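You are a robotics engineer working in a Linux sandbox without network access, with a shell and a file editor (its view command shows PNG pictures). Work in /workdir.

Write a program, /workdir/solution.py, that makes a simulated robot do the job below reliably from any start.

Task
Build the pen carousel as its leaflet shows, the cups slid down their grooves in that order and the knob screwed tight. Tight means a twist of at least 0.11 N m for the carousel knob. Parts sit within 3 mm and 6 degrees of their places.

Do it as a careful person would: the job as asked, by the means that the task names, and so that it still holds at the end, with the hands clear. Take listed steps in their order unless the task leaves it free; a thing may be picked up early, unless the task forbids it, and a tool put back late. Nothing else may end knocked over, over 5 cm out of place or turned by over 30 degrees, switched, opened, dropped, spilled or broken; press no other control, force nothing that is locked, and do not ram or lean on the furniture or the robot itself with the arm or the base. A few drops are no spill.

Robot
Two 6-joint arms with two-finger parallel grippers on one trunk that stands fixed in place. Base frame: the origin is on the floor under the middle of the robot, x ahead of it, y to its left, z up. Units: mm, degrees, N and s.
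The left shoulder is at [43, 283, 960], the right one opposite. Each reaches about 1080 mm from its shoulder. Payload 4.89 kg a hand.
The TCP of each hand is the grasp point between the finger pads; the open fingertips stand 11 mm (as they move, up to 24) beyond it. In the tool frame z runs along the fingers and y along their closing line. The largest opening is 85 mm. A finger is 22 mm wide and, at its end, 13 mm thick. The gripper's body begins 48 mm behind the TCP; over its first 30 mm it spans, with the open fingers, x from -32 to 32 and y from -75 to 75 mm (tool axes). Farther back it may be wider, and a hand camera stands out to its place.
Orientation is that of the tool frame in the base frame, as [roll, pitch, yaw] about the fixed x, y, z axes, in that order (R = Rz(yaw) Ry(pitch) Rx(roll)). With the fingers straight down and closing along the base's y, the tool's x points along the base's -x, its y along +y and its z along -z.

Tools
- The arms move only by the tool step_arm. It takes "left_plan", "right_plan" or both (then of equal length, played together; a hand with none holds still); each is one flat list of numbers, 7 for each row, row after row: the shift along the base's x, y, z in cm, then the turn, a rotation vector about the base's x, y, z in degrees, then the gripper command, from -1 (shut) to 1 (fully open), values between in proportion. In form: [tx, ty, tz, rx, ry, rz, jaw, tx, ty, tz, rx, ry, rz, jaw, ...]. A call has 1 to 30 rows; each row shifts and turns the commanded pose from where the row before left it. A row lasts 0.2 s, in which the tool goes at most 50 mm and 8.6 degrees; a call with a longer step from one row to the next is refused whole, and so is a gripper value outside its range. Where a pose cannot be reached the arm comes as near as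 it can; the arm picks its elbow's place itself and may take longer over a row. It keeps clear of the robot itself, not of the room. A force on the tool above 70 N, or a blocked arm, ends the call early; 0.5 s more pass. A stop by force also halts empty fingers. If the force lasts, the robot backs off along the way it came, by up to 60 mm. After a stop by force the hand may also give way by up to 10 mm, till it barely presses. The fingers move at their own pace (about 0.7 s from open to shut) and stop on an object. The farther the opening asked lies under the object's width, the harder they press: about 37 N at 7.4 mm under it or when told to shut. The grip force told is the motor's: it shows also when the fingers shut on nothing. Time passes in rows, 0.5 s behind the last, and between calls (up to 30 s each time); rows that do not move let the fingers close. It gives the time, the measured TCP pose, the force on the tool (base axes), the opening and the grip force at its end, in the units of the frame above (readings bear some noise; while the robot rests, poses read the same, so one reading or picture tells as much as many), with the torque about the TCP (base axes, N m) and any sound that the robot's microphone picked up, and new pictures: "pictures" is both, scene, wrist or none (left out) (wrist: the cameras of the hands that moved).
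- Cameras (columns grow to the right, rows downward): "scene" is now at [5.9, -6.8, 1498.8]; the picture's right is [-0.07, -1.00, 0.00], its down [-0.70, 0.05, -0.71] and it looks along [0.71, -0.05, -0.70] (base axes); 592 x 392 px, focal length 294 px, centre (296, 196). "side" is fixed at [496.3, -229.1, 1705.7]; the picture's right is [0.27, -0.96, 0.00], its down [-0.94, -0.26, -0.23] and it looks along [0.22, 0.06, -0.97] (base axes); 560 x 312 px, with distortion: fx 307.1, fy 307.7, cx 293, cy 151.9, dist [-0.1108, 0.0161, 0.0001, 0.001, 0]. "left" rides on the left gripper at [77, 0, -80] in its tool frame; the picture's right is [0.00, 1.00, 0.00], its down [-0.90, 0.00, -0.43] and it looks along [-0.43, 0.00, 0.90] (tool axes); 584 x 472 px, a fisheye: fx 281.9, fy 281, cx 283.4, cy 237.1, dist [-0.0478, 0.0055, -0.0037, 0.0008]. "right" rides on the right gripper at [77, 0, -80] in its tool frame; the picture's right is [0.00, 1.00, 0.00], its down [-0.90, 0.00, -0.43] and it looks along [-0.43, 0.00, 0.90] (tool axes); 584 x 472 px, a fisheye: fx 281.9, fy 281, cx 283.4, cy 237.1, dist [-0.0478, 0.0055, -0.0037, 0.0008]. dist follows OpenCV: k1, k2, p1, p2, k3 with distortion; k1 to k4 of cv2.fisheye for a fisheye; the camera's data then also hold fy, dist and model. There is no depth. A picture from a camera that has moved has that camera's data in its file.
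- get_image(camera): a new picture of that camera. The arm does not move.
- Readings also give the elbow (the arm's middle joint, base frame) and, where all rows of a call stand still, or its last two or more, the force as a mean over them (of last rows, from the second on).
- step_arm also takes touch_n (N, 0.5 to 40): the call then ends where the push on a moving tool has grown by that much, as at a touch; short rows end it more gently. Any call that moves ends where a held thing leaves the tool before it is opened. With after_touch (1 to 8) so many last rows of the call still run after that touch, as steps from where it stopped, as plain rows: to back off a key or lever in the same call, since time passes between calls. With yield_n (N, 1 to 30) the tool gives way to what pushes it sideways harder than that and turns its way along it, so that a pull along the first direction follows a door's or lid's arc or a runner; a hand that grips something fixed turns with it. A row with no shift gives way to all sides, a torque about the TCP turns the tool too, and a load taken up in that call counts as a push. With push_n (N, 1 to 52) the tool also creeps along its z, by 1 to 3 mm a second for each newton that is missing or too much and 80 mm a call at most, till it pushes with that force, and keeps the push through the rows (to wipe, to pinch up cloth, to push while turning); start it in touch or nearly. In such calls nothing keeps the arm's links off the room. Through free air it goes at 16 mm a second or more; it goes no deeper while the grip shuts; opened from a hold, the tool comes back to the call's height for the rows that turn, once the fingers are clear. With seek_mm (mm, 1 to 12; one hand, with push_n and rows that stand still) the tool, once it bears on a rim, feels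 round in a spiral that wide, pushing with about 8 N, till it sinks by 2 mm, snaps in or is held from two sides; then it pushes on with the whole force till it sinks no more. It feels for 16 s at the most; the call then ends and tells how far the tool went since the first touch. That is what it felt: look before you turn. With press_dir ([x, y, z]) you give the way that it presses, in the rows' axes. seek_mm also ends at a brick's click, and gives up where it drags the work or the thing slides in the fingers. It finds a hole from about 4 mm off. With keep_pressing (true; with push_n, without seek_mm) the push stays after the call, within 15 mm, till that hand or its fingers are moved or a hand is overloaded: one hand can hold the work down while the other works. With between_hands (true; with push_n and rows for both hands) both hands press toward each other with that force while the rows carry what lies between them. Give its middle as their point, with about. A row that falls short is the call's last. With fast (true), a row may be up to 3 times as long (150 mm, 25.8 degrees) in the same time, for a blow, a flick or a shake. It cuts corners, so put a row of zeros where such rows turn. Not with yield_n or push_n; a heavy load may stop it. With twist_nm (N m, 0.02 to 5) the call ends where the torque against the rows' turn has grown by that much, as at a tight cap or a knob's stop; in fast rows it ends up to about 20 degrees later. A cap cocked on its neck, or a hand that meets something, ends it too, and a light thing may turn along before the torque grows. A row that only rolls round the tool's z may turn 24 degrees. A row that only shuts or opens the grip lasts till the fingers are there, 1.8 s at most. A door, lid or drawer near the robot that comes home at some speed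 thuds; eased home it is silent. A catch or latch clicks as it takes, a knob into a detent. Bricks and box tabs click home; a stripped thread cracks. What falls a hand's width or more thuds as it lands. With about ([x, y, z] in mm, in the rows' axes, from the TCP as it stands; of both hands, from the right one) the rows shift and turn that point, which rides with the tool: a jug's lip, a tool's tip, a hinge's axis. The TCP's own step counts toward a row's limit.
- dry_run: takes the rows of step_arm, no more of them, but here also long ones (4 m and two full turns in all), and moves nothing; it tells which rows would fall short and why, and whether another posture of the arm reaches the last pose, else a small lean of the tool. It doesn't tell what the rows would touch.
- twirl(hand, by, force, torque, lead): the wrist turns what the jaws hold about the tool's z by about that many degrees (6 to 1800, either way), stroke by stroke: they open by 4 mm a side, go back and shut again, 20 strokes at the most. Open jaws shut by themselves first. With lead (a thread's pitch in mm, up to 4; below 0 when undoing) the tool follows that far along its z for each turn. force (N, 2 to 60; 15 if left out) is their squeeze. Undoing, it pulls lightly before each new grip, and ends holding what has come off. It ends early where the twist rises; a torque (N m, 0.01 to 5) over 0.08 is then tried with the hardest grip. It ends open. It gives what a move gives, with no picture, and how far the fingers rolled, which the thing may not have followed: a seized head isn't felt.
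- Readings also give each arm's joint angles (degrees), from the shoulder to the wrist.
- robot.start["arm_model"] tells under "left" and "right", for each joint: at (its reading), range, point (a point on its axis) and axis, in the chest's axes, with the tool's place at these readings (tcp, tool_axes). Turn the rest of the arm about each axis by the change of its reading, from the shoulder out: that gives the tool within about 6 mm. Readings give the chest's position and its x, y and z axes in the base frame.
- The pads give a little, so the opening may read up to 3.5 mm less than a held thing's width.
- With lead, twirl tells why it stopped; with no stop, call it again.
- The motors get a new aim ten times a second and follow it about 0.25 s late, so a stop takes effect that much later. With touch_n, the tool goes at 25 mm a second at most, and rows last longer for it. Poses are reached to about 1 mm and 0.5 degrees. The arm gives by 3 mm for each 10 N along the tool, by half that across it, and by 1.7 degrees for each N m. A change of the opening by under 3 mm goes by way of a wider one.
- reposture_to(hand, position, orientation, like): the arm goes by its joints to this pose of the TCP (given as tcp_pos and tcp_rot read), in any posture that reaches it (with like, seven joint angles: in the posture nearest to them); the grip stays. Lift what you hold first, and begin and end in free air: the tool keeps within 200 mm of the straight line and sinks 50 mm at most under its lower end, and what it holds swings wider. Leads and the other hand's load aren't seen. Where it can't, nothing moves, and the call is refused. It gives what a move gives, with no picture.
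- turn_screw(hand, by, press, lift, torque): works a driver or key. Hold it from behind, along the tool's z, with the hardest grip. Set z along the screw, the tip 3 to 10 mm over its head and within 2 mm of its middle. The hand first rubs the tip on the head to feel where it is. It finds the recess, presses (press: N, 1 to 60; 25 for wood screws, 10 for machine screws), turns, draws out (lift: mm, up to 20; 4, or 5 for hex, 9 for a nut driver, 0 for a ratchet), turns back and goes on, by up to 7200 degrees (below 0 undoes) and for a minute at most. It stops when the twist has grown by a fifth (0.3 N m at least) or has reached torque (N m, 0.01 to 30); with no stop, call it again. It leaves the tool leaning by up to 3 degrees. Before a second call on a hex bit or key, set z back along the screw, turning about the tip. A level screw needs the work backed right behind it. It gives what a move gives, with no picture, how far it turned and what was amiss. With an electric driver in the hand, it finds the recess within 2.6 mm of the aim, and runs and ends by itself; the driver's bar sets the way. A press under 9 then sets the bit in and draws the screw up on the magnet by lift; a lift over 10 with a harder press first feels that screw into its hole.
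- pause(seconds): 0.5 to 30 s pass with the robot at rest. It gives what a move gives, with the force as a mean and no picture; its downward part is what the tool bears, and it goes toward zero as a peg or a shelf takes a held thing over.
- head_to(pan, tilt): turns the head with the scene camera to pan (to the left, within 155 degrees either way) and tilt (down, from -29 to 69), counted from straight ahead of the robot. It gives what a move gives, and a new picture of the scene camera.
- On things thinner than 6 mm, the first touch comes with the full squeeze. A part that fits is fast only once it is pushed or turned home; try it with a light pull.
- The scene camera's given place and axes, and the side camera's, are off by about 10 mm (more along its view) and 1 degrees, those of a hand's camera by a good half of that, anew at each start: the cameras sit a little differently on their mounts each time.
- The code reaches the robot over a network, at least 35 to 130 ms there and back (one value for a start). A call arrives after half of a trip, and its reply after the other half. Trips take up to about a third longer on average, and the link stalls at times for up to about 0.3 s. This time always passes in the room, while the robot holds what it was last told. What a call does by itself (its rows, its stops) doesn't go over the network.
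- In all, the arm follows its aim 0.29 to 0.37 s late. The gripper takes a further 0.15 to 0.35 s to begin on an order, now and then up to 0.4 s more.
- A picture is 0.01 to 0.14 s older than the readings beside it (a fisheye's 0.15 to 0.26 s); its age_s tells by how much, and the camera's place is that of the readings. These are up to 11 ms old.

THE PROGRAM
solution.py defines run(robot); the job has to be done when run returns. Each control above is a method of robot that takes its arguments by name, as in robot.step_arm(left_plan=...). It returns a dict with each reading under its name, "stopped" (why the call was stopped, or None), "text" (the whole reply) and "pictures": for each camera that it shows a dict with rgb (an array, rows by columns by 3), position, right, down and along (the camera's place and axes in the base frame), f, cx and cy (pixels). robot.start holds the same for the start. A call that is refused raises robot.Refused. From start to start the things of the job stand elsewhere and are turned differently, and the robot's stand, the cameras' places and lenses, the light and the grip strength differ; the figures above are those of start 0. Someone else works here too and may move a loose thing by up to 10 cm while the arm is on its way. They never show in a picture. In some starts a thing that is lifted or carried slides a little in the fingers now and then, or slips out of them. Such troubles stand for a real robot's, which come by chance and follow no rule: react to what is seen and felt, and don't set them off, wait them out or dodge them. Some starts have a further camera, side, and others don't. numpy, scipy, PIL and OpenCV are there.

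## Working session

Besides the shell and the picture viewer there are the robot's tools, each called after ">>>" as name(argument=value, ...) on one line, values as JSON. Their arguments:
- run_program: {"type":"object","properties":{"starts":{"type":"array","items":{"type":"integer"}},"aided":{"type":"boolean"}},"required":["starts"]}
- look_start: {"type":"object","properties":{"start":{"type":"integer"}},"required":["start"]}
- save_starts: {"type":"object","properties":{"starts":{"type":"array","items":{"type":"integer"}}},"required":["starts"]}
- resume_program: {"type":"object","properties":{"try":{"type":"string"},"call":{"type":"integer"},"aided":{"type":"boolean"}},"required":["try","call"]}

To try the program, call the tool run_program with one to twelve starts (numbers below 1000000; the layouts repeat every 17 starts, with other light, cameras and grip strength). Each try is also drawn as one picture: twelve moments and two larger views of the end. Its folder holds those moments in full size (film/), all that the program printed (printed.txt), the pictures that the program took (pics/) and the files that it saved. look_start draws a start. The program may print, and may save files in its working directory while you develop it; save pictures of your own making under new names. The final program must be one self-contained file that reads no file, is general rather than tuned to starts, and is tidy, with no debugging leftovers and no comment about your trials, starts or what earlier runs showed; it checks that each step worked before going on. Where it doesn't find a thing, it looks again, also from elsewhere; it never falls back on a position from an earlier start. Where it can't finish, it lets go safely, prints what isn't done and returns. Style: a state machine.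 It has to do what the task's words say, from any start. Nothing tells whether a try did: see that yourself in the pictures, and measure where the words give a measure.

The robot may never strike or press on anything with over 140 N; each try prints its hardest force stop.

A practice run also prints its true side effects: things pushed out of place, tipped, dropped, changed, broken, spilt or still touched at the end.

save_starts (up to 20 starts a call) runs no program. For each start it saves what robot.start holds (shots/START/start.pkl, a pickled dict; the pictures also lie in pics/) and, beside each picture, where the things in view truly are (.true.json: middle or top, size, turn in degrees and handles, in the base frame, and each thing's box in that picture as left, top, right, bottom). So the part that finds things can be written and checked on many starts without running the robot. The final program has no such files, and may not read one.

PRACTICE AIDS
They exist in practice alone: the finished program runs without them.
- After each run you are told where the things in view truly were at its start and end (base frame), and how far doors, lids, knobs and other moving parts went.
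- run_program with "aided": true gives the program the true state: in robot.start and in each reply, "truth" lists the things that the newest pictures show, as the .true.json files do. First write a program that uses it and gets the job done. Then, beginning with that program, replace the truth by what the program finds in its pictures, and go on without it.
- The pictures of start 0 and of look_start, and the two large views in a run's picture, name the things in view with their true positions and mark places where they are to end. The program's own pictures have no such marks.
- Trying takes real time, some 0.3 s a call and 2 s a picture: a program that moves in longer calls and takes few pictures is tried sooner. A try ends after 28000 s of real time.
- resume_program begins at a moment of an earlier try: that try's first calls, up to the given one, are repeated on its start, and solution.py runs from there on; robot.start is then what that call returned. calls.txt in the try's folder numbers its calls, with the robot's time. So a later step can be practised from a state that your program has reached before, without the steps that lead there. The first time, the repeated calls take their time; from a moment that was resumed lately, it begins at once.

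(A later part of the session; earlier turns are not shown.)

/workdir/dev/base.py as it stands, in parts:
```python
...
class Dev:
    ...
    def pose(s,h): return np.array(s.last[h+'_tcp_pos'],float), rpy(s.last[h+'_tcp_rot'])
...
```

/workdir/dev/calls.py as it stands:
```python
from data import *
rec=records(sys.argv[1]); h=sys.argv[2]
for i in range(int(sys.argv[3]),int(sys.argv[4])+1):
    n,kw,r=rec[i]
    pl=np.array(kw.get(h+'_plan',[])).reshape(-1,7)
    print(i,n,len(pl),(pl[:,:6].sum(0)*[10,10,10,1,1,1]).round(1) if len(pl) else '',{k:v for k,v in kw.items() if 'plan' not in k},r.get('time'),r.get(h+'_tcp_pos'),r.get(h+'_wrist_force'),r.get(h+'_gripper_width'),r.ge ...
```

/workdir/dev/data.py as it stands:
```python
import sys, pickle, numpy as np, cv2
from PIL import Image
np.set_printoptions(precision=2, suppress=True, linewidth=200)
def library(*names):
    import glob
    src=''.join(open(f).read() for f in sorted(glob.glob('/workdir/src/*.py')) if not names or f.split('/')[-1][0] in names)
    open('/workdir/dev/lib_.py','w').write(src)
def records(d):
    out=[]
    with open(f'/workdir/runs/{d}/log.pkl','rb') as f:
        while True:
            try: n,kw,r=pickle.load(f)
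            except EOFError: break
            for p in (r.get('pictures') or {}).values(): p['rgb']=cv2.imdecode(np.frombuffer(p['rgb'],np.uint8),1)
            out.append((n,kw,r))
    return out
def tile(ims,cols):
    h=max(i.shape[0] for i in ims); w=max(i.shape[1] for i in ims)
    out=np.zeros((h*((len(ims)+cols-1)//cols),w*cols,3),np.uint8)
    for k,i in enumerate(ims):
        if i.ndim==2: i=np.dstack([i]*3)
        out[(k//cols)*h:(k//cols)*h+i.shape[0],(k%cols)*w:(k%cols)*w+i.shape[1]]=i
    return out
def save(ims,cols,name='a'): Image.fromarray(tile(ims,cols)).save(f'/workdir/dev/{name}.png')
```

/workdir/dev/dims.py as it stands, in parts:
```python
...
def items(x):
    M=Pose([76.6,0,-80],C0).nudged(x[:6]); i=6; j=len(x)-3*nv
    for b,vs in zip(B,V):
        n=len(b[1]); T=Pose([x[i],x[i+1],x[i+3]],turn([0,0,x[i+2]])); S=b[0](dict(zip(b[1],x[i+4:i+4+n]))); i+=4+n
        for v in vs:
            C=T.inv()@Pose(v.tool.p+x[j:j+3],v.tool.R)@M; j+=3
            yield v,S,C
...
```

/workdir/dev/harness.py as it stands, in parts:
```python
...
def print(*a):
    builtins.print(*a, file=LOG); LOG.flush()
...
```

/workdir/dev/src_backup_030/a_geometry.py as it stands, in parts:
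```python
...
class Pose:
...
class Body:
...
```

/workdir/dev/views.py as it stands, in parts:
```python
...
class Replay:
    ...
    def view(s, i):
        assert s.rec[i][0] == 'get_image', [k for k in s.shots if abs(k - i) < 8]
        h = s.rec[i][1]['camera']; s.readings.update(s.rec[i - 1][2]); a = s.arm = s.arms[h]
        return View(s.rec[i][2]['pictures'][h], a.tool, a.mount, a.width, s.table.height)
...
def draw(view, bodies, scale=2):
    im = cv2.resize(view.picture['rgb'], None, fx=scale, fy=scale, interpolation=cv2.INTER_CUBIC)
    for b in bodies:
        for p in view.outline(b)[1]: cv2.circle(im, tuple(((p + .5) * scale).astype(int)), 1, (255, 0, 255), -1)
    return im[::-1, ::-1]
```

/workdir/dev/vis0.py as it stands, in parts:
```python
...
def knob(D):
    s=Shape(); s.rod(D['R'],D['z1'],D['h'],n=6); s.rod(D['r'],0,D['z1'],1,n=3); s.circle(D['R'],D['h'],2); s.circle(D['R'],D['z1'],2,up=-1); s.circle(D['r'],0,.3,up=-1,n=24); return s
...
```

```bash
cd /workdir && for s in 192 164; do echo == $s; grep "X \|Trouble\|Error\|^[a-z]*:" runs/031_start$s/trace.txt | cut -c1-190; done
```

```text
== 192
 X OFFSET (0, 0)
  X touched    tcp [766.6, -79.1, 900.3] depth 1.5 F [-0.19, -0.07, 0.11] M [-0.03, 0.03, 0.0] w 30.9 j -103.1 TRUE [767.0, -79.0, 893.0] tilt 0 yaw 29.0 foot [765.0, -78.0, 805.0]
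  X rows 10 0 {'push_n': 4}  139.6
  X pressed    tcp [765.8, -78.4, 897.2] depth 4.6 F [-3.21, 2.17, 0.23] M [0.0, 0.06, 0.01] w 30.9 j -103.1 TRUE [766.0, -78.0, 889.0] tilt 0 yaw 29.0 foot [765.0, -78.0, 805.0]
  X pulled     tcp [766.4, -78.9, 900.1] depth 1.7 F [-0.17, -0.07, -0.18] M [-0.01, 0.03, 0.0] w 30.9 j -103.1 
 X OFFSET (0.8, 0)
  X touched    tcp [765.6, -78.3, 896.0] depth 5.8 F [-2.17, 2.74, -2.29] M [-0.04, 0.05, 0.0] w 30.9 j -103.7 TRUE [766.0, -78.0, 888.0] tilt 0 yaw 30.0 foot [765.0, -78.0, 806.0]
  X rows 10 0 {'push_n': 4}  165.8
  X pressed    tcp [765.6, -78.1, 895.9] depth 5.8 F [-3.87, 2.91, 3.51] M [-0.08, 0.09, -0.01] w 30.9 j -103.7 TRUE [766.0, -78.0, 888.0] tilt 0 yaw 30.0 foot [766.0, -78.0, 805.0]
  X pulled     tcp [765.6, -78.2, 895.9] depth 5.8 F [-2.77, 3.37, 0.03] M [-0.05, -0.01, -0.01] w 30.9 j -103.7 
 X OFFSET (0, 0.8)
  X touched    tcp [766.5, -78.1, 899.7] depth 2.1 F [-0.51, 0.4, -0.22] M [-0.02, -0.01, 0.0] w 30.9 j -103.5 TRUE [766.0, -78.0, 892.0] tilt 0 yaw 30.0 foot [766.0, -78.0, 805.0]
  X rows 10 0 {'push_n': 4}  191.2
  X pressed    tcp [766.2, -78.4, 896.1] depth 5.8 F [-4.59, -0.32, 4.15] M [0.01, 0.15, -0.03] w 30.9 j -103.5 TRUE [766.0, -78.0, 888.0] tilt 0 yaw 30.0 foot [766.0, -78.0, 805.0]
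  X pulled     tcp [766.1, -78.4, 896.8] depth 5.1 F [0.07, 0.13, -1.01] M [-0.01, 0.05, 0.01] w 30.9 j -103.5 
 X OFFSET (-0.8, 0)
  X touched    tcp [766.0, -78.4, 895.9] depth 6.0 F [-1.57, -0.81, -0.24] M [0.0, -0.01, -0.01] w 30.9 j -103.9 TRUE [766.0, -78.0, 888.0] tilt 0 yaw 30.0 foot [766.0, -78.0, 805.0]
  X rows 10 0 {'push_n': 4}  219.1
  X pressed    tcp [766.0, -78.4, 895.9] depth 6.1 F [-1.08, -0.47, 3.82] M [0.03, -0.01, -0.04] w 30.9 j -103.9 TRUE [766.0, -78.0, 888.0] tilt 0 yaw 30.0 foot [766.0, -78.0, 805.0]
  X pulled     tcp [766.0, -78.4, 895.9] depth 6.1 F [-0.03, -0.08, 0.1] M [0.04, -0.05, -0.04] w 30.9 j -103.9 
 X OFFSET (0, -0.8)
  X touched    tcp [767.4, -78.9, 900.4] depth 1.4 F [-0.54, -0.02, -0.02] M [0.03, -0.02, -0.02] w 30.9 j -103.9 TRUE [767.0, -79.0, 893.0] tilt 0 yaw 30.0 foot [766.0, -78.0, 805.0]
  X rows 10 0 {'push_n': 4}  244.3
  X pressed    tcp [766.5, -78.7, 897.3] depth 4.5 F [-3.56, 1.19, 0.42] M [0.06, 0.07, 0.0] w 30.9 j -103.9 TRUE [766.0, -78.0, 890.0] tilt 0 yaw 30.0 foot [766.0, -78.0, 805.0]
  X pulled     tcp [766.8, -78.2, 899.5] depth 2.3 F [-2.99, 0.57, -1.38] M [0.0, 0.04, -0.02] w 30.9 j -103.8 
 X OFFSET (1.5, 0)
  X touched    tcp [768.7, -79.5, 901.3] depth 0.6 F [-0.06, -0.1, 0.28] M [0.01, 0.01, -0.03] w 30.9 j -104.3 TRUE [769.0, -79.0, 894.0] tilt 0 yaw 30.0 foot [766.0, -78.0, 805.0]
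  X rows 10 0 {'push_n': 4}  270.1
  X pressed    tcp [768.9, -79.4, 901.3] depth 0.6 F [-0.21, -0.13, 4.06] M [-0.01, 0.04, -0.02] w 30.9 j -104.3 TRUE [769.0, -79.0, 894.0] tilt 0 yaw 30.0 foot [766.0, -78.0, 805.0]
  X pulled     tcp [768.5, -80.2, 902.3] depth -0.4 F [-0.12, -0.22, -0.11] M [0.01, 0.01, -0.02] w 30.9 j -104.3 
 X OFFSET (0, -1.5)
  X touched    tcp [766.6, -80.1, 900.7] depth 1.2 F [0.16, 0.21, 0.17] M [-0.02, -0.01, 0.0] w 30.9 j -104.0 TRUE [766.0, -80.0, 893.0] tilt 0 yaw 30.0 foot [766.0, -78.0, 805.0]
  X rows 10 0 {'push_n': 4}  296.8
  X pressed    tcp [766.3, -79.8, 899.9] depth 2.0 F [-0.22, 2.7, 3.24] M [0.08, 0.03, -0.02] w 30.9 j -104.0 TRUE [766.0, -79.0, 892.0] tilt 0 yaw 30.0 foot [766.0, -78.0, 805.0]
  X pulled     tcp [766.1, -80.1, 900.2] depth 1.7 F [0.45, 2.62, 1.15] M [0.06, 0.02, -0.01] w 30.9 j -104.0 
 X OFFSET (0, 0)
  X touched    tcp [766.2, -77.8, 899.4] depth 2.6 F [-0.1, -0.04, -0.41] M [0.01, 0.01, -0.01] w 30.9 j -103.8 TRUE [766.0, -78.0, 892.0] tilt 0 yaw 30.0 foot [766.0, -78.0, 805.0]
  X rows 10 0 {'push_n': 4}  324.2
  X pressed    tcp [766.2, -78.6, 896.0] depth 5.9 F [-1.07, -0.78, 3.88] M [0.01, 0.06, -0.02] w 30.9 j -103.8 TRUE [766.0, -78.0, 888.0] tilt 0 yaw 30.0 foot [766.0, -78.0, 805.0]
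  X rows 16 12 {'push_n': 4}  332.0
  X rolled     tcp [766.3, -78.4, 895.1] depth 6.7 F [-0.52, 0.01, 2.58] M [-0.01, 0.02, 0.02] w 30.9 j 87.7 TRUE [766.0, -78.0, 887.0] tilt 0 yaw -162.0 foot [766.0, -78.0, 805.0]
  X pulled     tcp [766.3, -78.4, 895.2] depth 6.6 F [0.25, 0.0, -0.19] M [0.02, -0.01, -0.07] w 30.9 j 87.7 TRUE [766.0, -78.0, 887.0] tilt 0 yaw -162.0 foot [766.0, -78.0, 805.0]
  X rows 16 -12 {}  345.3
  X rows 3 -12 {}  346.6
  X unrolled   tcp [766.6, -78.2, 895.7] depth 6.0 F [0.17, 0.03, 2.87] M [-0.01, 0.04, 0.03] w 30.9 j -140.2 TRUE [767.0, -78.0, 888.0] tilt 0 yaw 66.0 foot [766.0, -78.0, 805.0]
  X pulled     tcp [765.9, -78.3, 897.3] depth 4.4 F [2.29, -0.92, 0.16] M [-0.01, -0.06, -0.02] w 30.9 j -139.9 
 X OFFSET (0.8, 0)
  X touched    tcp [767.1, -79.2, 899.9] depth 2.0 F [0.05, -0.02, 0.14] M [0.0, 0.02, -0.04] w 30.9 j -104.4 TRUE [767.0, -79.0, 892.0] tilt 0 yaw 31.0 foot [766.0, -78.0, 805.0]
  X rows 10 0 {'push_n': 4}  371.2
  X pressed    tcp [766.6, -78.7, 896.0] depth 5.9 F [0.26, 0.55, 2.3] M [0.01, 0.05, 0.02] w 30.9 j -104.4 TRUE [767.0, -78.0, 888.0] tilt 0 yaw 31.0 foot [767.0, -78.0, 805.0]
  X rows 16 12 {'push_n': 4}  378.5
  X rolled     tcp [766.4, -78.4, 895.1] depth 6.6 F [0.22, 1.0, 2.52] M [0.06, 0.01, 0.02] w 30.9 j 87.2 TRUE [767.0, -79.0, 887.0] tilt 0 yaw -162.0 foot [767.0, -79.0, 805.0]
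  X pulled     tcp [766.4, -78.5, 895.1] depth 6.7 F [0.63, 2.84, 0.16] M [-0.02, 0.04, -0.03] w 30.9 j 87.1 TRUE [766.0, -79.0, 887.0] tilt 0 yaw -161.0 foot [767.0, -79.0, 805.0]
  X rows 16 -12 {}  390.7
  X rows 3 -12 {}  392.0
  X unrolled   tcp [767.1, -78.6, 895.7] depth 5.9 F [0.0, 0.21, 2.73] M [0.02, -0.02, -0.01] w 30.9 j -140.4 TRUE [767.0, -79.0, 888.0] tilt 0 yaw 66.0 foot [767.0, -79.0, 805.0]
  X pulled     tcp [766.8, -78.4, 897.2] depth 4.4 F [0.03, -0.16, -0.33] M [0.01, -0.02, 0.02] w 30.9 j -140.2 
 X OFFSET (0, 0.8)
  X touched    tcp [767.1, -78.6, 899.6] depth 2.5 F [-0.14, 0.12, 0.06] M [0.01, -0.01, -0.03] w 30.9 j -104.5 TRUE [767.0, -79.0, 892.0] tilt 0 yaw 31.0 foot [767.0, -79.0, 805.0]
  X rows 10 0 {'push_n': 4}  416.5
  X pressed    tcp [766.9, -78.6, 896.0] depth 6.1 F [-0.32, -0.13, 3.67] M [-0.04, 0.19, -0.01] w 30.9 j -104.4 TRUE [767.0, -79.0, 888.0] tilt 0 yaw 31.0 foot [767.0, -79.0, 805.0]
  X rows 16 12 {'push_n': 4}  424.1
  X rolled     tcp [766.9, -78.6, 895.4] depth 6.5 F [-0.94, 0.96, 3.83] M [-0.01, 0.0, 0.03] w 30.9 j 86.8 TRUE [767.0, -79.0, 887.0] tilt 0 yaw -161.0 foot [767.0, -79.0, 805.0]
  X pulled     tcp [766.9, -78.6, 895.4] depth 6.5 F [-0.42, 0.34, -0.12] M [0.02, -0.05, -0.01] w 30.9 j 86.8 TRUE [767.0, -79.0, 887.0] tilt 0 yaw -161.0 foot [767.0, -79.0, 805.0]
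  X rows 16 -12 {}  436.5
  X rows 3 -12 {}  437.8
  X unrolled   tcp [767.2, -79.1, 895.8] depth 6.0 F [-1.33, 1.05, 5.31] M [-0.04, 0.04, -0.01] w 30.9 j -141.0 TRUE [767.0, -79.0, 888.0] tilt 0 yaw 67.0 foot [767.0, -79.0, 805.0]
  X pulled     tcp [767.0, -79.3, 896.9] depth 4.9 F [-0.03, 0.07, -0.23] M [-0.04, 0.03, 0.02] w 30.9 j -140.6 
== 164
 X OFFSET (0, 0)
  X touched    tcp [662.5, -69.9, 902.7] depth 5.6 F [-3.02, 2.33, -0.09] M [-0.02, -0.1, 0.01] w 31.9 j -69.9 TRUE [662.0, -70.0, 888.0] tilt 0 yaw -138.0 foot [662.0, -70.0, 805.0]
  X rows 10 0 {'push_n': 4}  134.4
  X pressed    tcp [662.5, -70.0, 902.6] depth 5.8 F [-4.37, 2.04, 4.01] M [0.02, -0.13, 0.0] w 31.9 j -69.9 TRUE [662.0, -70.0, 888.0] tilt 0 yaw -138.0 foot [662.0, -70.0, 805.0]
  X pulled     tcp [662.5, -70.0, 902.6] depth 5.8 F [-2.58, 2.46, 0.09] M [-0.02, -0.03, -0.04] w 31.9 j -70.0 
 X OFFSET (0.8, 0)
  X touched    tcp [663.6, -70.3, 907.0] depth 1.1 F [-0.3, -0.02, -0.11] M [-0.03, 0.0, 0.03] w 31.9 j -70.6 TRUE [664.0, -71.0, 892.0] tilt 1 yaw -138.0 foot [662.0, -70.0, 805.0]
  X rows 10 0 {'push_n': 4}  157.2
  X pressed    tcp [662.9, -70.0, 904.3] depth 3.8 F [-2.82, 0.78, 0.05] M [0.04, 0.02, 0.02] w 31.9 j -70.6 TRUE [663.0, -70.0, 890.0] tilt 1 yaw -138.0 foot [662.0, -70.0, 805.0]
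  X pulled     tcp [664.1, -70.0, 907.4] depth 0.7 F [-0.09, 0.08, 0.23] M [-0.01, -0.01, 0.01] w 31.9 j -70.6 
 X OFFSET (0, 0.8)
  X touched    tcp [662.1, -69.0, 904.6] depth 3.6 F [-0.28, -2.73, -0.12] M [-0.07, 0.05, 0.02] w 31.9 j -69.9 TRUE [662.0, -69.0, 890.0] tilt 1 yaw -138.0 foot [662.0, -70.0, 805.0]
  X rows 10 0 {'push_n': 4}  183.0
  X pressed    tcp [662.0, -69.5, 902.8] depth 5.4 F [-2.82, -4.24, 3.91] M [-0.05, -0.18, -0.03] w 31.9 j -69.8 TRUE [662.0, -70.0, 888.0] tilt 0 yaw -138.0 foot [662.0, -70.0, 805.0]
  X pulled     tcp [661.9, -69.3, 902.8] depth 5.4 F [-2.43, -3.02, 1.59] M [-0.02, -0.28, -0.02] w 31.9 j -69.7 
 X OFFSET (-0.8, 0)
  X touched    tcp [662.5, -70.1, 906.9] depth 1.7 F [-0.15, 0.22, -0.06] M [0.03, 0.0, 0.01] w 31.9 j -70.3 TRUE [662.0, -71.0, 892.0] tilt 1 yaw -138.0 foot [662.0, -69.0, 805.0]
  X rows 10 0 {'push_n': 4}  209.0
  X pressed    tcp [661.5, -69.2, 902.9] depth 5.7 F [-3.38, 2.73, 4.37] M [-0.02, -0.14, 0.04] w 31.9 j -70.2 TRUE [661.0, -70.0, 888.0] tilt 0 yaw -138.0 foot [661.0, -70.0, 805.0]
  X pulled     tcp [661.5, -69.3, 902.9] depth 5.7 F [-1.8, 2.2, 0.16] M [-0.02, -0.05, 0.0] w 31.9 j -70.2 
 X OFFSET (0, -0.8)
  X touched    tcp [661.2, -70.1, 906.5] depth 1.9 F [0.11, 0.46, -0.02] M [0.02, -0.02, 0.01] w 31.9 j -70.0 TRUE [661.0, -71.0, 892.0] tilt 1 yaw -139.0 foot [661.0, -70.0, 805.0]
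  X rows 10 0 {'push_n': 4}  232.8
  X pressed    tcp [660.4, -69.9, 902.7] depth 5.5 F [-0.18, 2.37, 3.67] M [0.04, -0.21, 0.0] w 31.9 j -69.9 TRUE [660.0, -70.0, 888.0] tilt 0 yaw -139.0 foot [660.0, -70.0, 805.0]
  X pulled     tcp [660.5, -69.7, 903.9] depth 4.3 F [-0.14, 0.07, -1.19] M [0.0, -0.03, 0.03] w 31.9 j -70.5 
 X OFFSET (1.5, 0)
  X touched    tcp [664.0, -70.6, 908.2] depth -0.1 F [-0.2, -0.03, 0.01] M [0.01, 0.05, -0.02] w 31.9 j -70.6 TRUE [664.0, -71.0, 893.0] tilt 1 yaw -138.0 foot [660.0, -70.0, 805.0]
  X rows 10 0 {'push_n': 4}  258.3
  X pressed    tcp [664.3, -70.5, 908.1] depth -0.1 F [-0.36, -0.35, 4.28] M [-0.01, 0.06, 0.0] w 31.9 j -70.7 TRUE [664.0, -71.0, 893.0] tilt 1 yaw -138.0 foot [660.0, -70.0, 805.0]
  X pulled     tcp [663.8, -70.5, 909.1] depth -1.1 F [0.09, 0.13, -0.1] M [-0.03, 0.0, 0.0] w 31.9 j -70.6 
 X OFFSET (0, -1.5)
  X touched    tcp [661.8, -74.2, 908.1] depth 0.1 F [-0.13, -0.1, 0.14] M [0.0, -0.01, 0.01] w 31.9 j -70.3 TRUE [662.0, -74.0, 894.0] tilt 0 yaw -139.0 foot [660.0, -70.0, 805.0]
  X rows 10 0 {'push_n': 4}  283.4
  X pressed    tcp [661.7, -74.0, 908.1] depth 0.2 F [-0.09, -0.28, 4.39] M [0.03, 0.01, 0.0] w 31.9 j -70.3 TRUE [662.0, -74.0, 894.0] tilt 0 yaw -139.0 foot [660.0, -70.0, 805.0]
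  X pulled     tcp [660.6, -74.4, 909.3] depth -1.0 F [0.12, -0.19, -0.38] M [0.01, 0.01, 0.0] w 31.9 j -70.3 
 X OFFSET (0, 0)
  X touched    tcp [663.4, -70.1, 908.2] depth -0.5 F [0.07, 0.02, 0.12] M [0.01, -0.04, -0.02] w 31.9 j -69.4 TRUE [663.0, -70.0, 894.0] tilt 0 yaw -139.0 foot [660.0, -70.0, 805.0]
  X rows 10 0 {'push_n': 4}  306.9
  X pressed    tcp [663.6, -70.0, 908.2] depth -0.2 F [-0.4, -0.24, 4.65] M [0.01, 0.06, 0.02] w 31.9 j -69.4 TRUE [664.0, -70.0, 893.0] tilt 0 yaw -139.0 foot [660.0, -70.0, 805.0]
  X rows 16 12 {'push_n': 4}  314.6
  X rolled     tcp [663.5, -70.2, 908.2] depth -0.3 F [-0.61, -1.62, 3.34] M [-0.04, 0.02, 0.03] w 31.9 j 123.0 TRUE [664.0, -70.0, 894.0] tilt 0 yaw 29.0 foot [660.0, -70.0, 805.0]
  X pulled     tcp [663.6, -70.1, 909.3] depth -1.3 F [-0.3, 0.01, -0.29] M [0.04, 0.0, 0.01] w 31.9 j 123.0 TRUE [664.0, -70.0, 894.0] tilt 0 yaw 29.0 foot [660.0, -70.0, 805.0]
  X rows 16 -12 {}  327.8
  X rows 3 -12 {}  329.0
  X unrolled   tcp [663.5, -70.3, 910.3] depth -2.3 F [-0.12, -0.41, -0.34] M [0.01, 0.01, -0.03] w 31.9 j -105.5 TRUE [664.0, -71.0, 896.0] tilt 0 yaw -103.0 foot [660.0, -70.0, 805.0]
  X pulled     tcp [663.6, -70.4, 913.2] depth -5.2 F [0.13, -0.16, -0.16] M [0.02, 0.0, 0.02] w 31.9 j -105.5 
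 X OFFSET (0.8, 0)
  X touched    tcp [663.3, -70.5, 908.2] depth 0.1 F [-0.41, 0.07, -0.22] M [0.02, -0.02, 0.0] w 31.9 j -69.6 TRUE [663.0, -71.0, 894.0] tilt 0 yaw -139.0 foot [660.0, -70.0, 805.0]
  X rows 10 0 {'push_n': 4}  350.6
  X pressed    tcp [663.5, -70.4, 908.1] depth 0.2 F [0.01, -0.1, 4.07] M [-0.01, 0.04, 0.0] w 31.9 j -69.6 TRUE [663.0, -71.0, 893.0] tilt 0 yaw -139.0 foot [660.0, -70.0, 805.0]
  X rows 16 12 {'push_n': 4}  358.0
  X rolled     tcp [663.0, -70.9, 908.3] depth -0.2 F [-0.79, -0.72, 4.56] M [-0.01, 0.06, -0.02] w 31.9 j 123.1 TRUE [663.0, -71.0, 894.0] tilt 1 yaw 29.0 foot [660.0, -70.0, 805.0]
  X pulled     tcp [662.2, -69.9, 909.2] depth -1.3 F [-0.03, 0.02, -0.33] M [0.0, 0.0, -0.02] w 31.9 j 123.2 TRUE [663.0, -70.0, 894.0] tilt 1 yaw 29.0 foot [660.0, -70.0, 805.0]
  X rows 16 -12 {}  370.7
  X rows 3 -12 {}  371.9
  X unrolled   tcp [662.8, -71.3, 909.5] depth -1.2 F [-0.25, 0.01, -0.05] M [0.01, -0.01, -0.04] w 31.9 j -105.9 TRUE [663.0, -72.0, 895.0] tilt 1 yaw -103.0 foot [660.0, -70.0, 805.0]
  X pulled     tcp [662.7, -70.5, 912.1] depth -3.8 F [-0.07, -0.23, -0.16] M [-0.04, 0.0, 0.0] w 31.9 j -105.8 
 X OFFSET (0, 0.8)
  X touched    tcp [662.4, -69.4, 907.7] depth 0.4 F [-0.23, -0.05, 0.23] M [-0.03, 0.01, -0.01] w 31.9 j -70.0 TRUE [662.0, -70.0, 893.0] tilt 0 yaw -139.0 foot [660.0, -70.0, 805.0]
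  X rows 10 0 {'push_n': 4}  396.4
  X pressed    tcp [662.1, -69.5, 907.1] depth 0.7 F [-1.92, -0.38, 3.2] M [-0.01, 0.1, 0.0] w 31.9 j -70.0 TRUE [662.0, -70.0, 892.0] tilt 0 yaw -139.0 foot [660.0, -70.0, 805.0]
  X rows 16 12 {'push_n': 4}  403.6
  X rolled     tcp [662.0, -69.1, 907.4] depth 0.5 F [-3.12, -2.15, 2.79] M [-0.07, 0.11, -0.01] w 31.9 j 122.6 TRUE [662.0, -69.0, 893.0] tilt 1 yaw 29.0 foot [660.0, -70.0, 805.0]
  X pulled     tcp [662.2, -69.8, 907.6] depth 0.1 F [-0.1, -0.06, 0.15] M [0.03, 0.0, 0.0] w 31.9 j 122.5 TRUE [662.0, -70.0, 893.0] tilt 0 yaw 29.0 foot [660.0, -70.0, 805.0]
  X rows 16 -12 {}  416.2
  X rows 3 -12 {}  417.4
  X unrolled   tcp [662.7, -69.3, 909.6] depth -1.6 F [-0.27, 0.35, -0.23] M [-0.01, -0.01, 0.03] w 31.9 j -106.0 TRUE [663.0, -70.0, 895.0] tilt 0 yaw -103.0 foot [660.0, -70.0, 805.0]
  X pulled     tcp [662.8, -69.5, 911.9] depth -3.9 F [0.11, 0.11, -0.47] M [-0.03, 0.0, 0.02] w 31.9 j -106.0 
```

```bash
cd /workdir && cat dev/views.py; cat dev/t_loc.py | head -40; grep -n "take\|load" runs/031_start192/trace.txt | head
```

```text
"""Rebuilds calibrated views of a recorded run: R = Replay('021_start0'); R.view(i); R.truth(i)"""
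import sys, glob, os, time
sys.path.insert(0, '/workdir/dev')
from data import records, save, tile
exec(''.join(open(f).read() for f in sorted(glob.glob('/workdir/src/*.py'))))
np.set_printoptions(precision=2, suppress=True, linewidth=200)
TRUE_NAMES = {'foot': 'carousel foot', 'ring': 'bearing ring', 'turntable': 'carousel turntable', 'knob': 'carousel knob', **{c + ' cup': c + ' pen cup' for c in CUP_HEIGHTS}}
class Replay:
    def __init__(s, d):
        s.rec = records(d); s.readings = dict(s.rec[0][2])
        s.arms = {h: Arm(None, h, s.readings) for h in ('left', 'right')}; s.table = Table()
        s.shots = [i for i, r in enumerate(s.rec) if r[0] == 'get_image']
        s.table.calibrate([s.view(i) for i in s.shots[:10]], [a.mount for a in s.arms.values()])
        s.part = {p.name: p for p in s.table.parts}
    def view(s, i):
        assert s.rec[i][0] == 'get_image', [k for k in s.shots if abs(k - i) < 8]
        h = s.rec[i][1]['camera']; s.readings.update(s.rec[i - 1][2]); a = s.arm = s.arms[h]
        return View(s.rec[i][2]['pictures'][h], a.tool, a.mount, a.width, s.table.height)
    def truth(s, i): return {t['name']: t for t in s.rec[i][2].get('truth') or []}
def draw(view, bodies, scale=2):
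    im = cv2.resize(view.picture['rgb'], None, fx=scale, fy=scale, interpolation=cv2.INTER_CUBIC)
    for b in bodies:
        for p in view.outline(b)[1]: cv2.circle(im, tuple(((p + .5) * scale).astype(int)), 1, (255, 0, 255), -1)
    return im[::-1, ::-1]
"""t_loc.py RUN part first last [nviews]: locate from recorded views, against the truth"""
exec(open('views.py').read())
run,name,a,b=sys.argv[1:5]; n=int(sys.argv[5]) if len(sys.argv)>5 else 1
R=Replay(run); T=R.table; part=R.part[name]
if len(sys.argv)>6: exec(sys.argv[6])
shots=[i for i in R.shots if int(a)<=i<=int(b)]
own={'ring':4.5,'turntable':56,'knob':12.7}
ims=[]
for k,i in enumerate(shots):
    t=R.truth(i).get(TRUE_NAMES[name])
    if not t: continue
    views=[R.view(j) for j in shots[max(0,k-n+1):k+1]]
    if R.arm.width<part.width+3 and R.arm.width>5: continue
    part.lost=True; t0=time.process_time()
    ok=T.locate(part,views,tumbled=True)
    d=np.linalg.norm(t['centre']-views[-1].camera.p)
    s=''
    if ok: s='tilt %.0f err %s support %.2f'%(part.body.pose.tilt,(part.body.pose.world([0,0,own[name]])-t['centre']).round(1),edge_support(part.body,views,T.bodies(part)))
    print(i,'d %.0f'%d,'true tilt',t['tilt'],ok,s,'%.1fs'%(time.process_time()-t0),flush=True)
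    ims.append(draw(views[-1],[part.body] if ok else [],1))
save(ims[:12],4)
14:[49 t=100] take right knob
17:   load True [0.36 0.87] at [-1.12  0.55 20.94] step [ 0.66 -1.88  2.33 -1.25 -0.59 -0.01] w 30.9 ERR [-1.2 -0.1 -0.7] yaw 0.0 tilt 0.4/0
18:   vantage load at [766. -32. 909.] goal [765. -78. 868.] from [592. 218. 730.]
21:   load True [0.55 0.86] at [-1.    0.56 20.85] step [ 1.02 -1.83  3.06 -0.08 -0.02  0.  ] w 30.9 ERR [-0.5  0.3 -0.8] yaw 0.0 tilt 0.4/0
24:   load True [0.54 0.82] at [-0.95  0.57 20.84] step [ 0.96 -1.74  2.98 -0.05  0.02  0.  ] w 30.9 ERR [-1.4  0.4 -0.8] yaw 0.0 tilt 0.3/0
27:   load True [0.52 0.9 ] at [-0.99  0.59 20.85] step [ 1.41 -2.55  3.97  0.15  0.12  0.  ] w 30.9 ERR [-1.2  0.1  0. ] yaw 0.0 tilt 0.3/0
33:   load True [0.54 0.88] at [-1.    0.6  20.86] step [ 0.94 -1.71  2.98  0.    0.07  0.  ] w 30.9 ERR [-0.8  0.5 -0.9] yaw 0.0 tilt 0.4/0
36:   load True [0.53 0.88] at [-0.97  0.58 20.87] step [ 1.02 -1.75  2.96 -0.16 -0.15  0.  ] w 30.9 ERR [-1.4  0.3 -0.2] yaw 0.0 tilt 0.3/0
39:   load True [0.51 0.87] at [-0.96  0.58 20.86] step [ 1.45 -2.55  3.96  0.09 -0.01  0.  ] w 30.9 ERR [-1.4  0.5 -0.3] yaw 0.0 tilt 0.1/0
45:   load True [0.56 0.86] at [-1.03  0.56 20.9 ] step [ 0.94 -1.65  2.93  0.16  0.02  0.  ] w 30.9 ERR [-1.1  0.2 -0. ] yaw 0.0 tilt 0.2/0
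```

```bash
cd /workdir && sed -n 9,19p runs/031_start192/trace.txt | cut -c1-200; cd dev; python3 calls.py 031_start192 right 49 60; cd ..; grep -h "load True" runs/02[4-9]*/trace.txt runs/030*/trace.txt | wc -l
```

```text
   locate knob True [592.2  218.77 730.26] tilt 0 ERR [ 0.2 -0.2 -0. ] yaw 0.0 tilt 0.0/0 
   table 730.1497338767006 [array([ 79.99,   1.53, -84.7 ]), array([ 71.04,   2.8 , -77.26])]
   plan right knob mounts=True cost 21 lean 0->0 roll 109->103 from [592. 219. 730.] to [765. -78. 868.] cpu 0.5
[44 t=64] approach right knob
   track knob True [0.77 0.87] [591.91 218.39 729.86] ERR [-0.1 -0.6 -0.4] yaw 0.0 tilt 0.0/0 
[49 t=100] take right knob
   # 50 step_arm 5  [593.0, 218.3, 757.8] F [-0.6, 1.0, -0.1] M [0.0, 0.01, -0.01] 
[53 t=107] carry right knob
   load True [0.36 0.87] at [-1.12  0.55 20.94] step [ 0.66 -1.88  2.33 -1.25 -0.59 -0.01] w 30.9 ERR [-1.2 -0.1 -0.7] yaw 0.0 tilt 0.4/0
   vantage load at [766. -32. 909.] goal [765. -78. 868.] from [592. 218. 730.]
   track foot True [0.73 0.88] [764.95 -77.99 729.96] ERR [-0.  -0.1  0.5] yaw 0.0 tilt 0.1/0 
49 get_image 0  {'camera': 'right'} None None None None None 
50 step_arm 6 [ -0.4  -0.3 -42.6  -0.   -0.    0. ] {'touch_n': 5} 102.5 [593.0, 218.3, 757.8] [-0.6, 1.0, -0.1] 49.6 0.0 
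51 step_arm 1 [-0.9  0.1 -0.  -0.1  0.1  0.1] {} 103.4 [592.1, 218.3, 757.5] [0.3, -0.7, -0.5] 49.6 0.0 
52 step_arm 1 [0. 0. 0. 0. 0. 0.] {} 105.5 [592.3, 218.9, 758.0] [0.3, 0.0, 2.5] 30.9 33.2 
53 step_arm 5 [0. 0. 8. 0. 0. 0.] {} 107.3 [592.6, 218.5, 764.7] [-0.3, 0.1, 0.1] 30.9 32.2 
54 step_arm 2 [ 0.  0. 24.  0.  0.  0.] {} 111.2 [592.7, 218.7, 788.7] [0.0, 0.8, -0.5] 30.9 32.8 
55 step_arm 10 [ 124.  -179.4    0.    -0.1   -0.   -21.9] {} 114.0 [715.1, 38.8, 789.5] [0.7, -0.7, 0.1] 30.9 32.2 
56 step_arm 3 [ 0.  0. 60.  0.  0.  0.] {} 115.3 [717.7, 41.4, 850.0] [0.3, 0.1, -1.4] 30.9 32.8 
57 step_arm 4 [ 49.6 -71.8   0.   -0.    0.   -8.8] {} 116.8 [765.3, -32.3, 849.5] [-0.6, -0.1, 0.0] 30.9 32.3 
58 step_arm 4 [ 0.   0.  79.5 -0.   0.   0. ] {} 118.3 [766.7, -32.6, 929.7] [0.4, 0.4, 0.3] 30.9 32.4 
59 pause 0  {'seconds': 0.5} 119.4 [766.8, -32.7, 929.5] [-0.2, -0.1, 0.2] 30.9 33.1 
60 get_image 0  {'camera': 'right'} None None None None None 
1256
```

```bash
cd /workdir/dev && cat > /tmp/fp.py <<'E'
exec(open('views.py').read())
R=Replay('030_start192'); T=R.table; knob=R.part['knob']
ims=[]
for i in (329,458,585,712):
    j=max(k for k in R.shots if k<=i); v=R.view(j)
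    print(j, v.pose.p, R.arm.width)
    b=Body(knob.plain, Pose({329:[745.2,141.5,745.5],458:[742.35,155.8,746.35],585:[744.86,157.9,746],712:[748,156.7,745]}[i]))
    ims.append(draw(v,[b],1))
save(ims,2)
E
python3 /tmp/fp.py
```

```text
329 [870.4 107.8 968.8] 38.4
458 [871.8 108.3 968.8] 49.3
585 [871.5 109.  970.1] 49.3
712 [873.9 108.5 969.2] 49.3
```

View /workdir/dev/a.png

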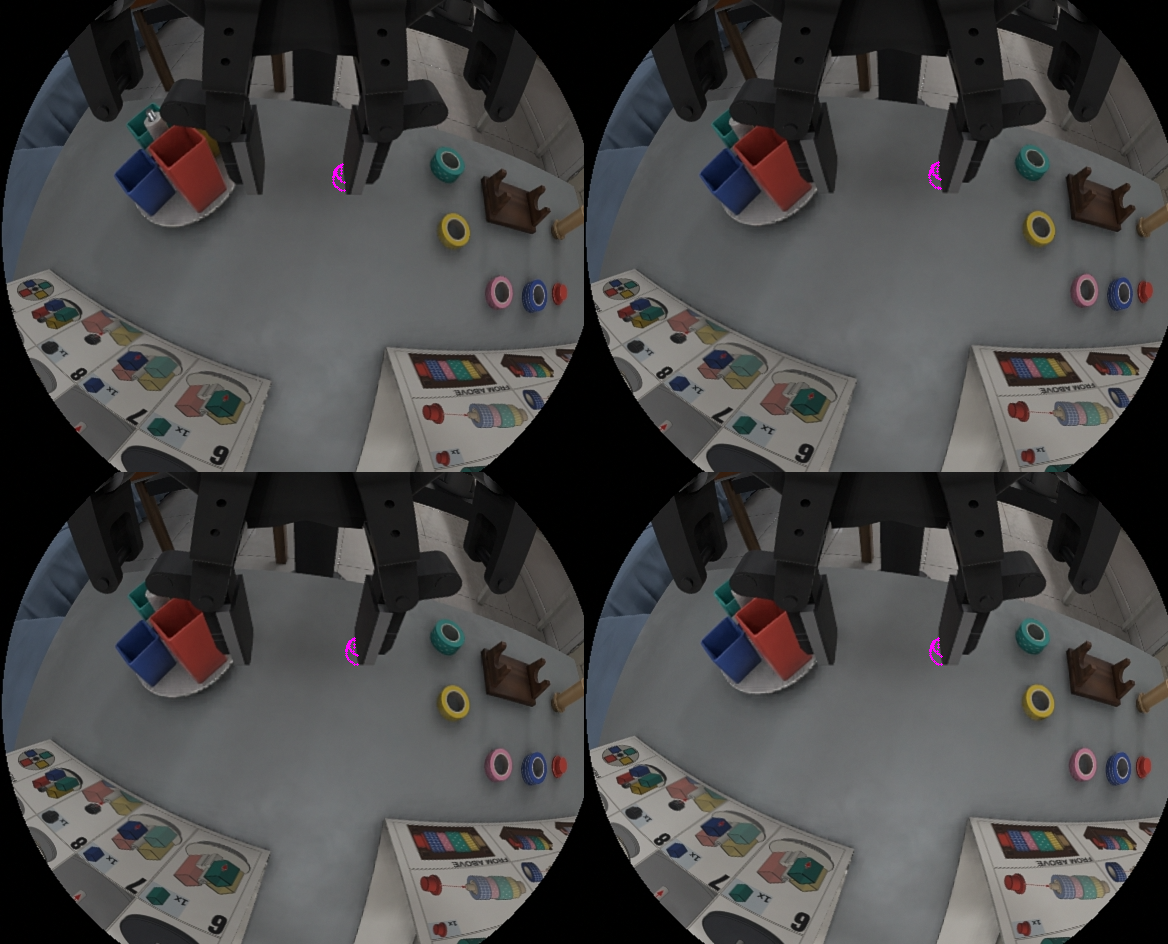

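```bash
cd /workdir && python3 - <<'E'
import glob,re,numpy as np,collections
rows=collections.defaultdict(list)
for d in sorted(glob.glob('runs/02[4-9]_start*')+glob.glob('runs/03[01]_start*')):
    part=None; first=True
    for l in open(d+'/trace.txt'):
        m=re.match(r'\[\d+ t=\d+\] take (\w+) (.*)',l)
        if m: part=m[2]; last=None
        m=re.match(r'   plan (\w+) (.*) mounts=(\w+) cost \d+ lean (\d+)',l)
        if m: ln=int(m[4])
        m=re.match(r'   load (\w+) \[(.*?)\] at \[(.*?)\]',l)
        if m and part:
            p=np.array(m[3].split(),float)
            rows[part].append((d[5:],m[1],p,ln,last)); last=p
for part,r in rows.items():
    for era in (lambda d:d<'029',lambda d:d>='029'):
        rr=[x for x in r if era(x[0]) and x[3]<3]
        if not rr: continue
        med=np.median([x[2] for x in rr],0)
        out=[(x[0],x[1][0],(x[2]-med).round(0).tolist()) for x in rr if np.abs(x[2]-med).max()>3.5 and (x[4] is None or np.abs(x[2]-x[4]).max()>2.5)]
        print(part,med.round(1),len(rr),' '.join('%s%s'%(o[1] if o[1]=='F' else '',[int(v) for v in o[2]]) for o in out))
E
```

```text
ring [-0.8  0.3 25.1] 106 [0, 0, 4]
ring [-1.2  0.3 25.1] 47 
turntable [ 0.2  0.5 98.4] 90 [-10, -1, 20] [12, 0, -1] [-1, 0, 21] [1, 0, 20]
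turntable [-0.1  0.5 98.6] 34 
red cup [-5.000e-01  1.000e-01  1.003e+02] 117 [-1, 0, 9] [-2, -1, 9] [0, 0, 5] [0, 0, 8] [-2, 1, 7] [-1, 2, 16] [-2, 0, 9] [-2, -1, 9] [0, 0, 6] [-2, 0, 5]
red cup [-0.4  0.  92.2] 54 [-1, -1, 20] [0, 0, 17] [-2, 0, 23] [0, 0, 8]
yellow cup [-0.3  0.  88.6] 119 [0, 0, 6] [1, 1, 6] [2, 0, 9] [0, 0, 4] [-1, 0, 5]
yellow cup [-0.3  0.1 80.3] 57 [-1, -1, 16] [0, 0, 4] [-1, 0, 12] [-2, 0, 14] [0, 0, 4] [0, -1, 4]
teal cup [-0.6 -0.1 76.6] 120 [5, 1, -3] [16, -1, 34] [-1, 1, 4]
teal cup [-0.6 -0.1 68.5] 55 [-6, -4, 10] [-10, -3, 8] [-15, -2, 10] [-21, 0, 23] [5, -1, 19] [0, 0, 6] [-6, 0, 20]
blue cup [-0.1  0.1 64. ] 106 [-1, 1, 14] [0, 0, 18] [0, 1, 6] [-53, -1, 23] [-1, 0, 5] [-3, 2, 18]
blue cup [-0.1  0.3 56. ] 48 [0, 1, 15] [-1, 0, 6] [-2, 0, 8] [15, 0, 36] [14, 0, 31] [-8, 0, 21]
knob [-0.4  0.3 28. ] 112 [0, 0, -4]
knob [-0.2  0.4 27.4] 130 [-1, 0, -6]
foot [  0.    0.3 138.2] 12 [-4, 0, 4] [-3, 0, 8] [1, 0, 26] [-4, 0, 4] [-1, 0, 28]
foot [-3.000e+00  1.000e-01  1.409e+02] 5 
```

```bash
cd /workdir && python3 - <<'E'
import glob,re,numpy as np,collections
takes=collections.Counter(); slips=collections.Counter(); sw=[]
for d in sorted(glob.glob('runs/02[0-9]_start*')+glob.glob('runs/030_start*')):
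    part=None
    try: L=open(d+'/trace.txt').read().split('\n')
    except: continue
    for k,l in enumerate(L):
        m=re.match(r'\[\d+ t=\d+\] take (\w+) (.*)',l)
        if m: part=m[2]; takes[part]+=1
        if 'left the tool' in l:
            slips[part]+=1
            if part in('knob','ring'): print(d,l[:60],[x[:70] for x in L[k:k+14] if 'locate' in x or 'track' in x and 'True' in x][:3])
print(takes,slips)
E
```

```text
runs/020_start10 mate: stopped in row 3 (right hand): the held thing left the ['   locate ring True [629.91 -61.42 730.01] tilt 0 ERR [ 0.9 -0.4  0.5]', '   track ring True [0.84 0.48] [629.11 -61.19 730.21] ERR [ 0.1 -0.2  ', '   track foot True [0.82 0.81] [ 845.5  -143.14  730.07] ERR [ 0.2 -0.']
runs/020_start8 carry: stopped in row 12 (right hand): the held thing left t ['   locate ring True [744.18 -90.04 729.91] tilt 0 ERR [ 0.2 -0.   0.4]', '   track ring True [0.83 0.58] [744.16 -89.54 730.05] ERR [0.2 0.5 0.6', '   track foot True [0.74 0.67] [ 838.68 -121.4   729.72] ERR [-0.4 -0.']
runs/022_start12 carry: stopped in row 4 (right hand): the held thing left th ['   locate ring False', '   locate ring True [875.26 -62.16 729.24] tilt 0 ERR [ 0.3 -0.2 -0.3]', '   track ring True [0.81 0.94] [874.84 -62.12 729.12] ERR [-0.2 -0.1 -']
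runs/025_start131 carry: stopped in row 1 (right hand): the held thing left th ['   locate ring True [770.62 -54.33 746.17] tilt 0  ', '   track ring True [0.78 0.88] [770.59 -53.82 746.53]  ']
runs/025_start132 carry: stopped in row 4 (right hand): the held thing left th ['   locate ring True [941.28 -43.17 729.81] tilt 0  ', '   track ring True [0.82 0.94] [941.52 -43.51 729.71]  ']
runs/025_start134 carry: stopped in row 3 (right hand): the held thing left th ['   locate ring True [719.95 -60.06 730.14] tilt 0  ', '   track ring True [0.78 0.88] [720.05 -60.45 730.3 ]  ']
runs/026_start137 carry: stopped in row 5 (right hand): the held thing left th ['   locate ring True [653.97 -64.74 729.89] tilt 0  ', '   track ring True [0.76 0.83] [653.82 -64.77 729.99]  ']
runs/026_start140 carry: stopped in row 4 (right hand): the held thing left th ['   locate ring False', '   locate ring True [ 847.57 -112.55  729.39] tilt 0  ', '   track ring True [0.7  0.82] [ 847.79 -112.11  729.87]  ']
runs/027_start153 carry: stopped in row 2 (right hand): the held thing left th ['   locate ring True [623.3   70.32 729.9 ] tilt 0  ', '   track ring True [0.79 0.9 ] [623.17  70.71 729.71]  ']
runs/029_start182 carry: stopped in row 3 (right hand): the held thing left th ['   locate ring False', '   locate ring True [850.05 -91.04 729.89] tilt 0  ', '   track ring True [0.81 0.91] [850.33 -90.7  730.13]  ']
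Counter({'blue cup': 180, 'red cup': 148, 'teal cup': 144, 'yellow cup': 137, 'knob': 136, 'ring': 129, 'turntable': 126, 'foot': 35}) Counter({'ring': 10, 'yellow cup': 6, 'red cup': 5, 'blue cup': 4, 'teal cup': 4, 'turntable': 3, 'foot': 2})
```

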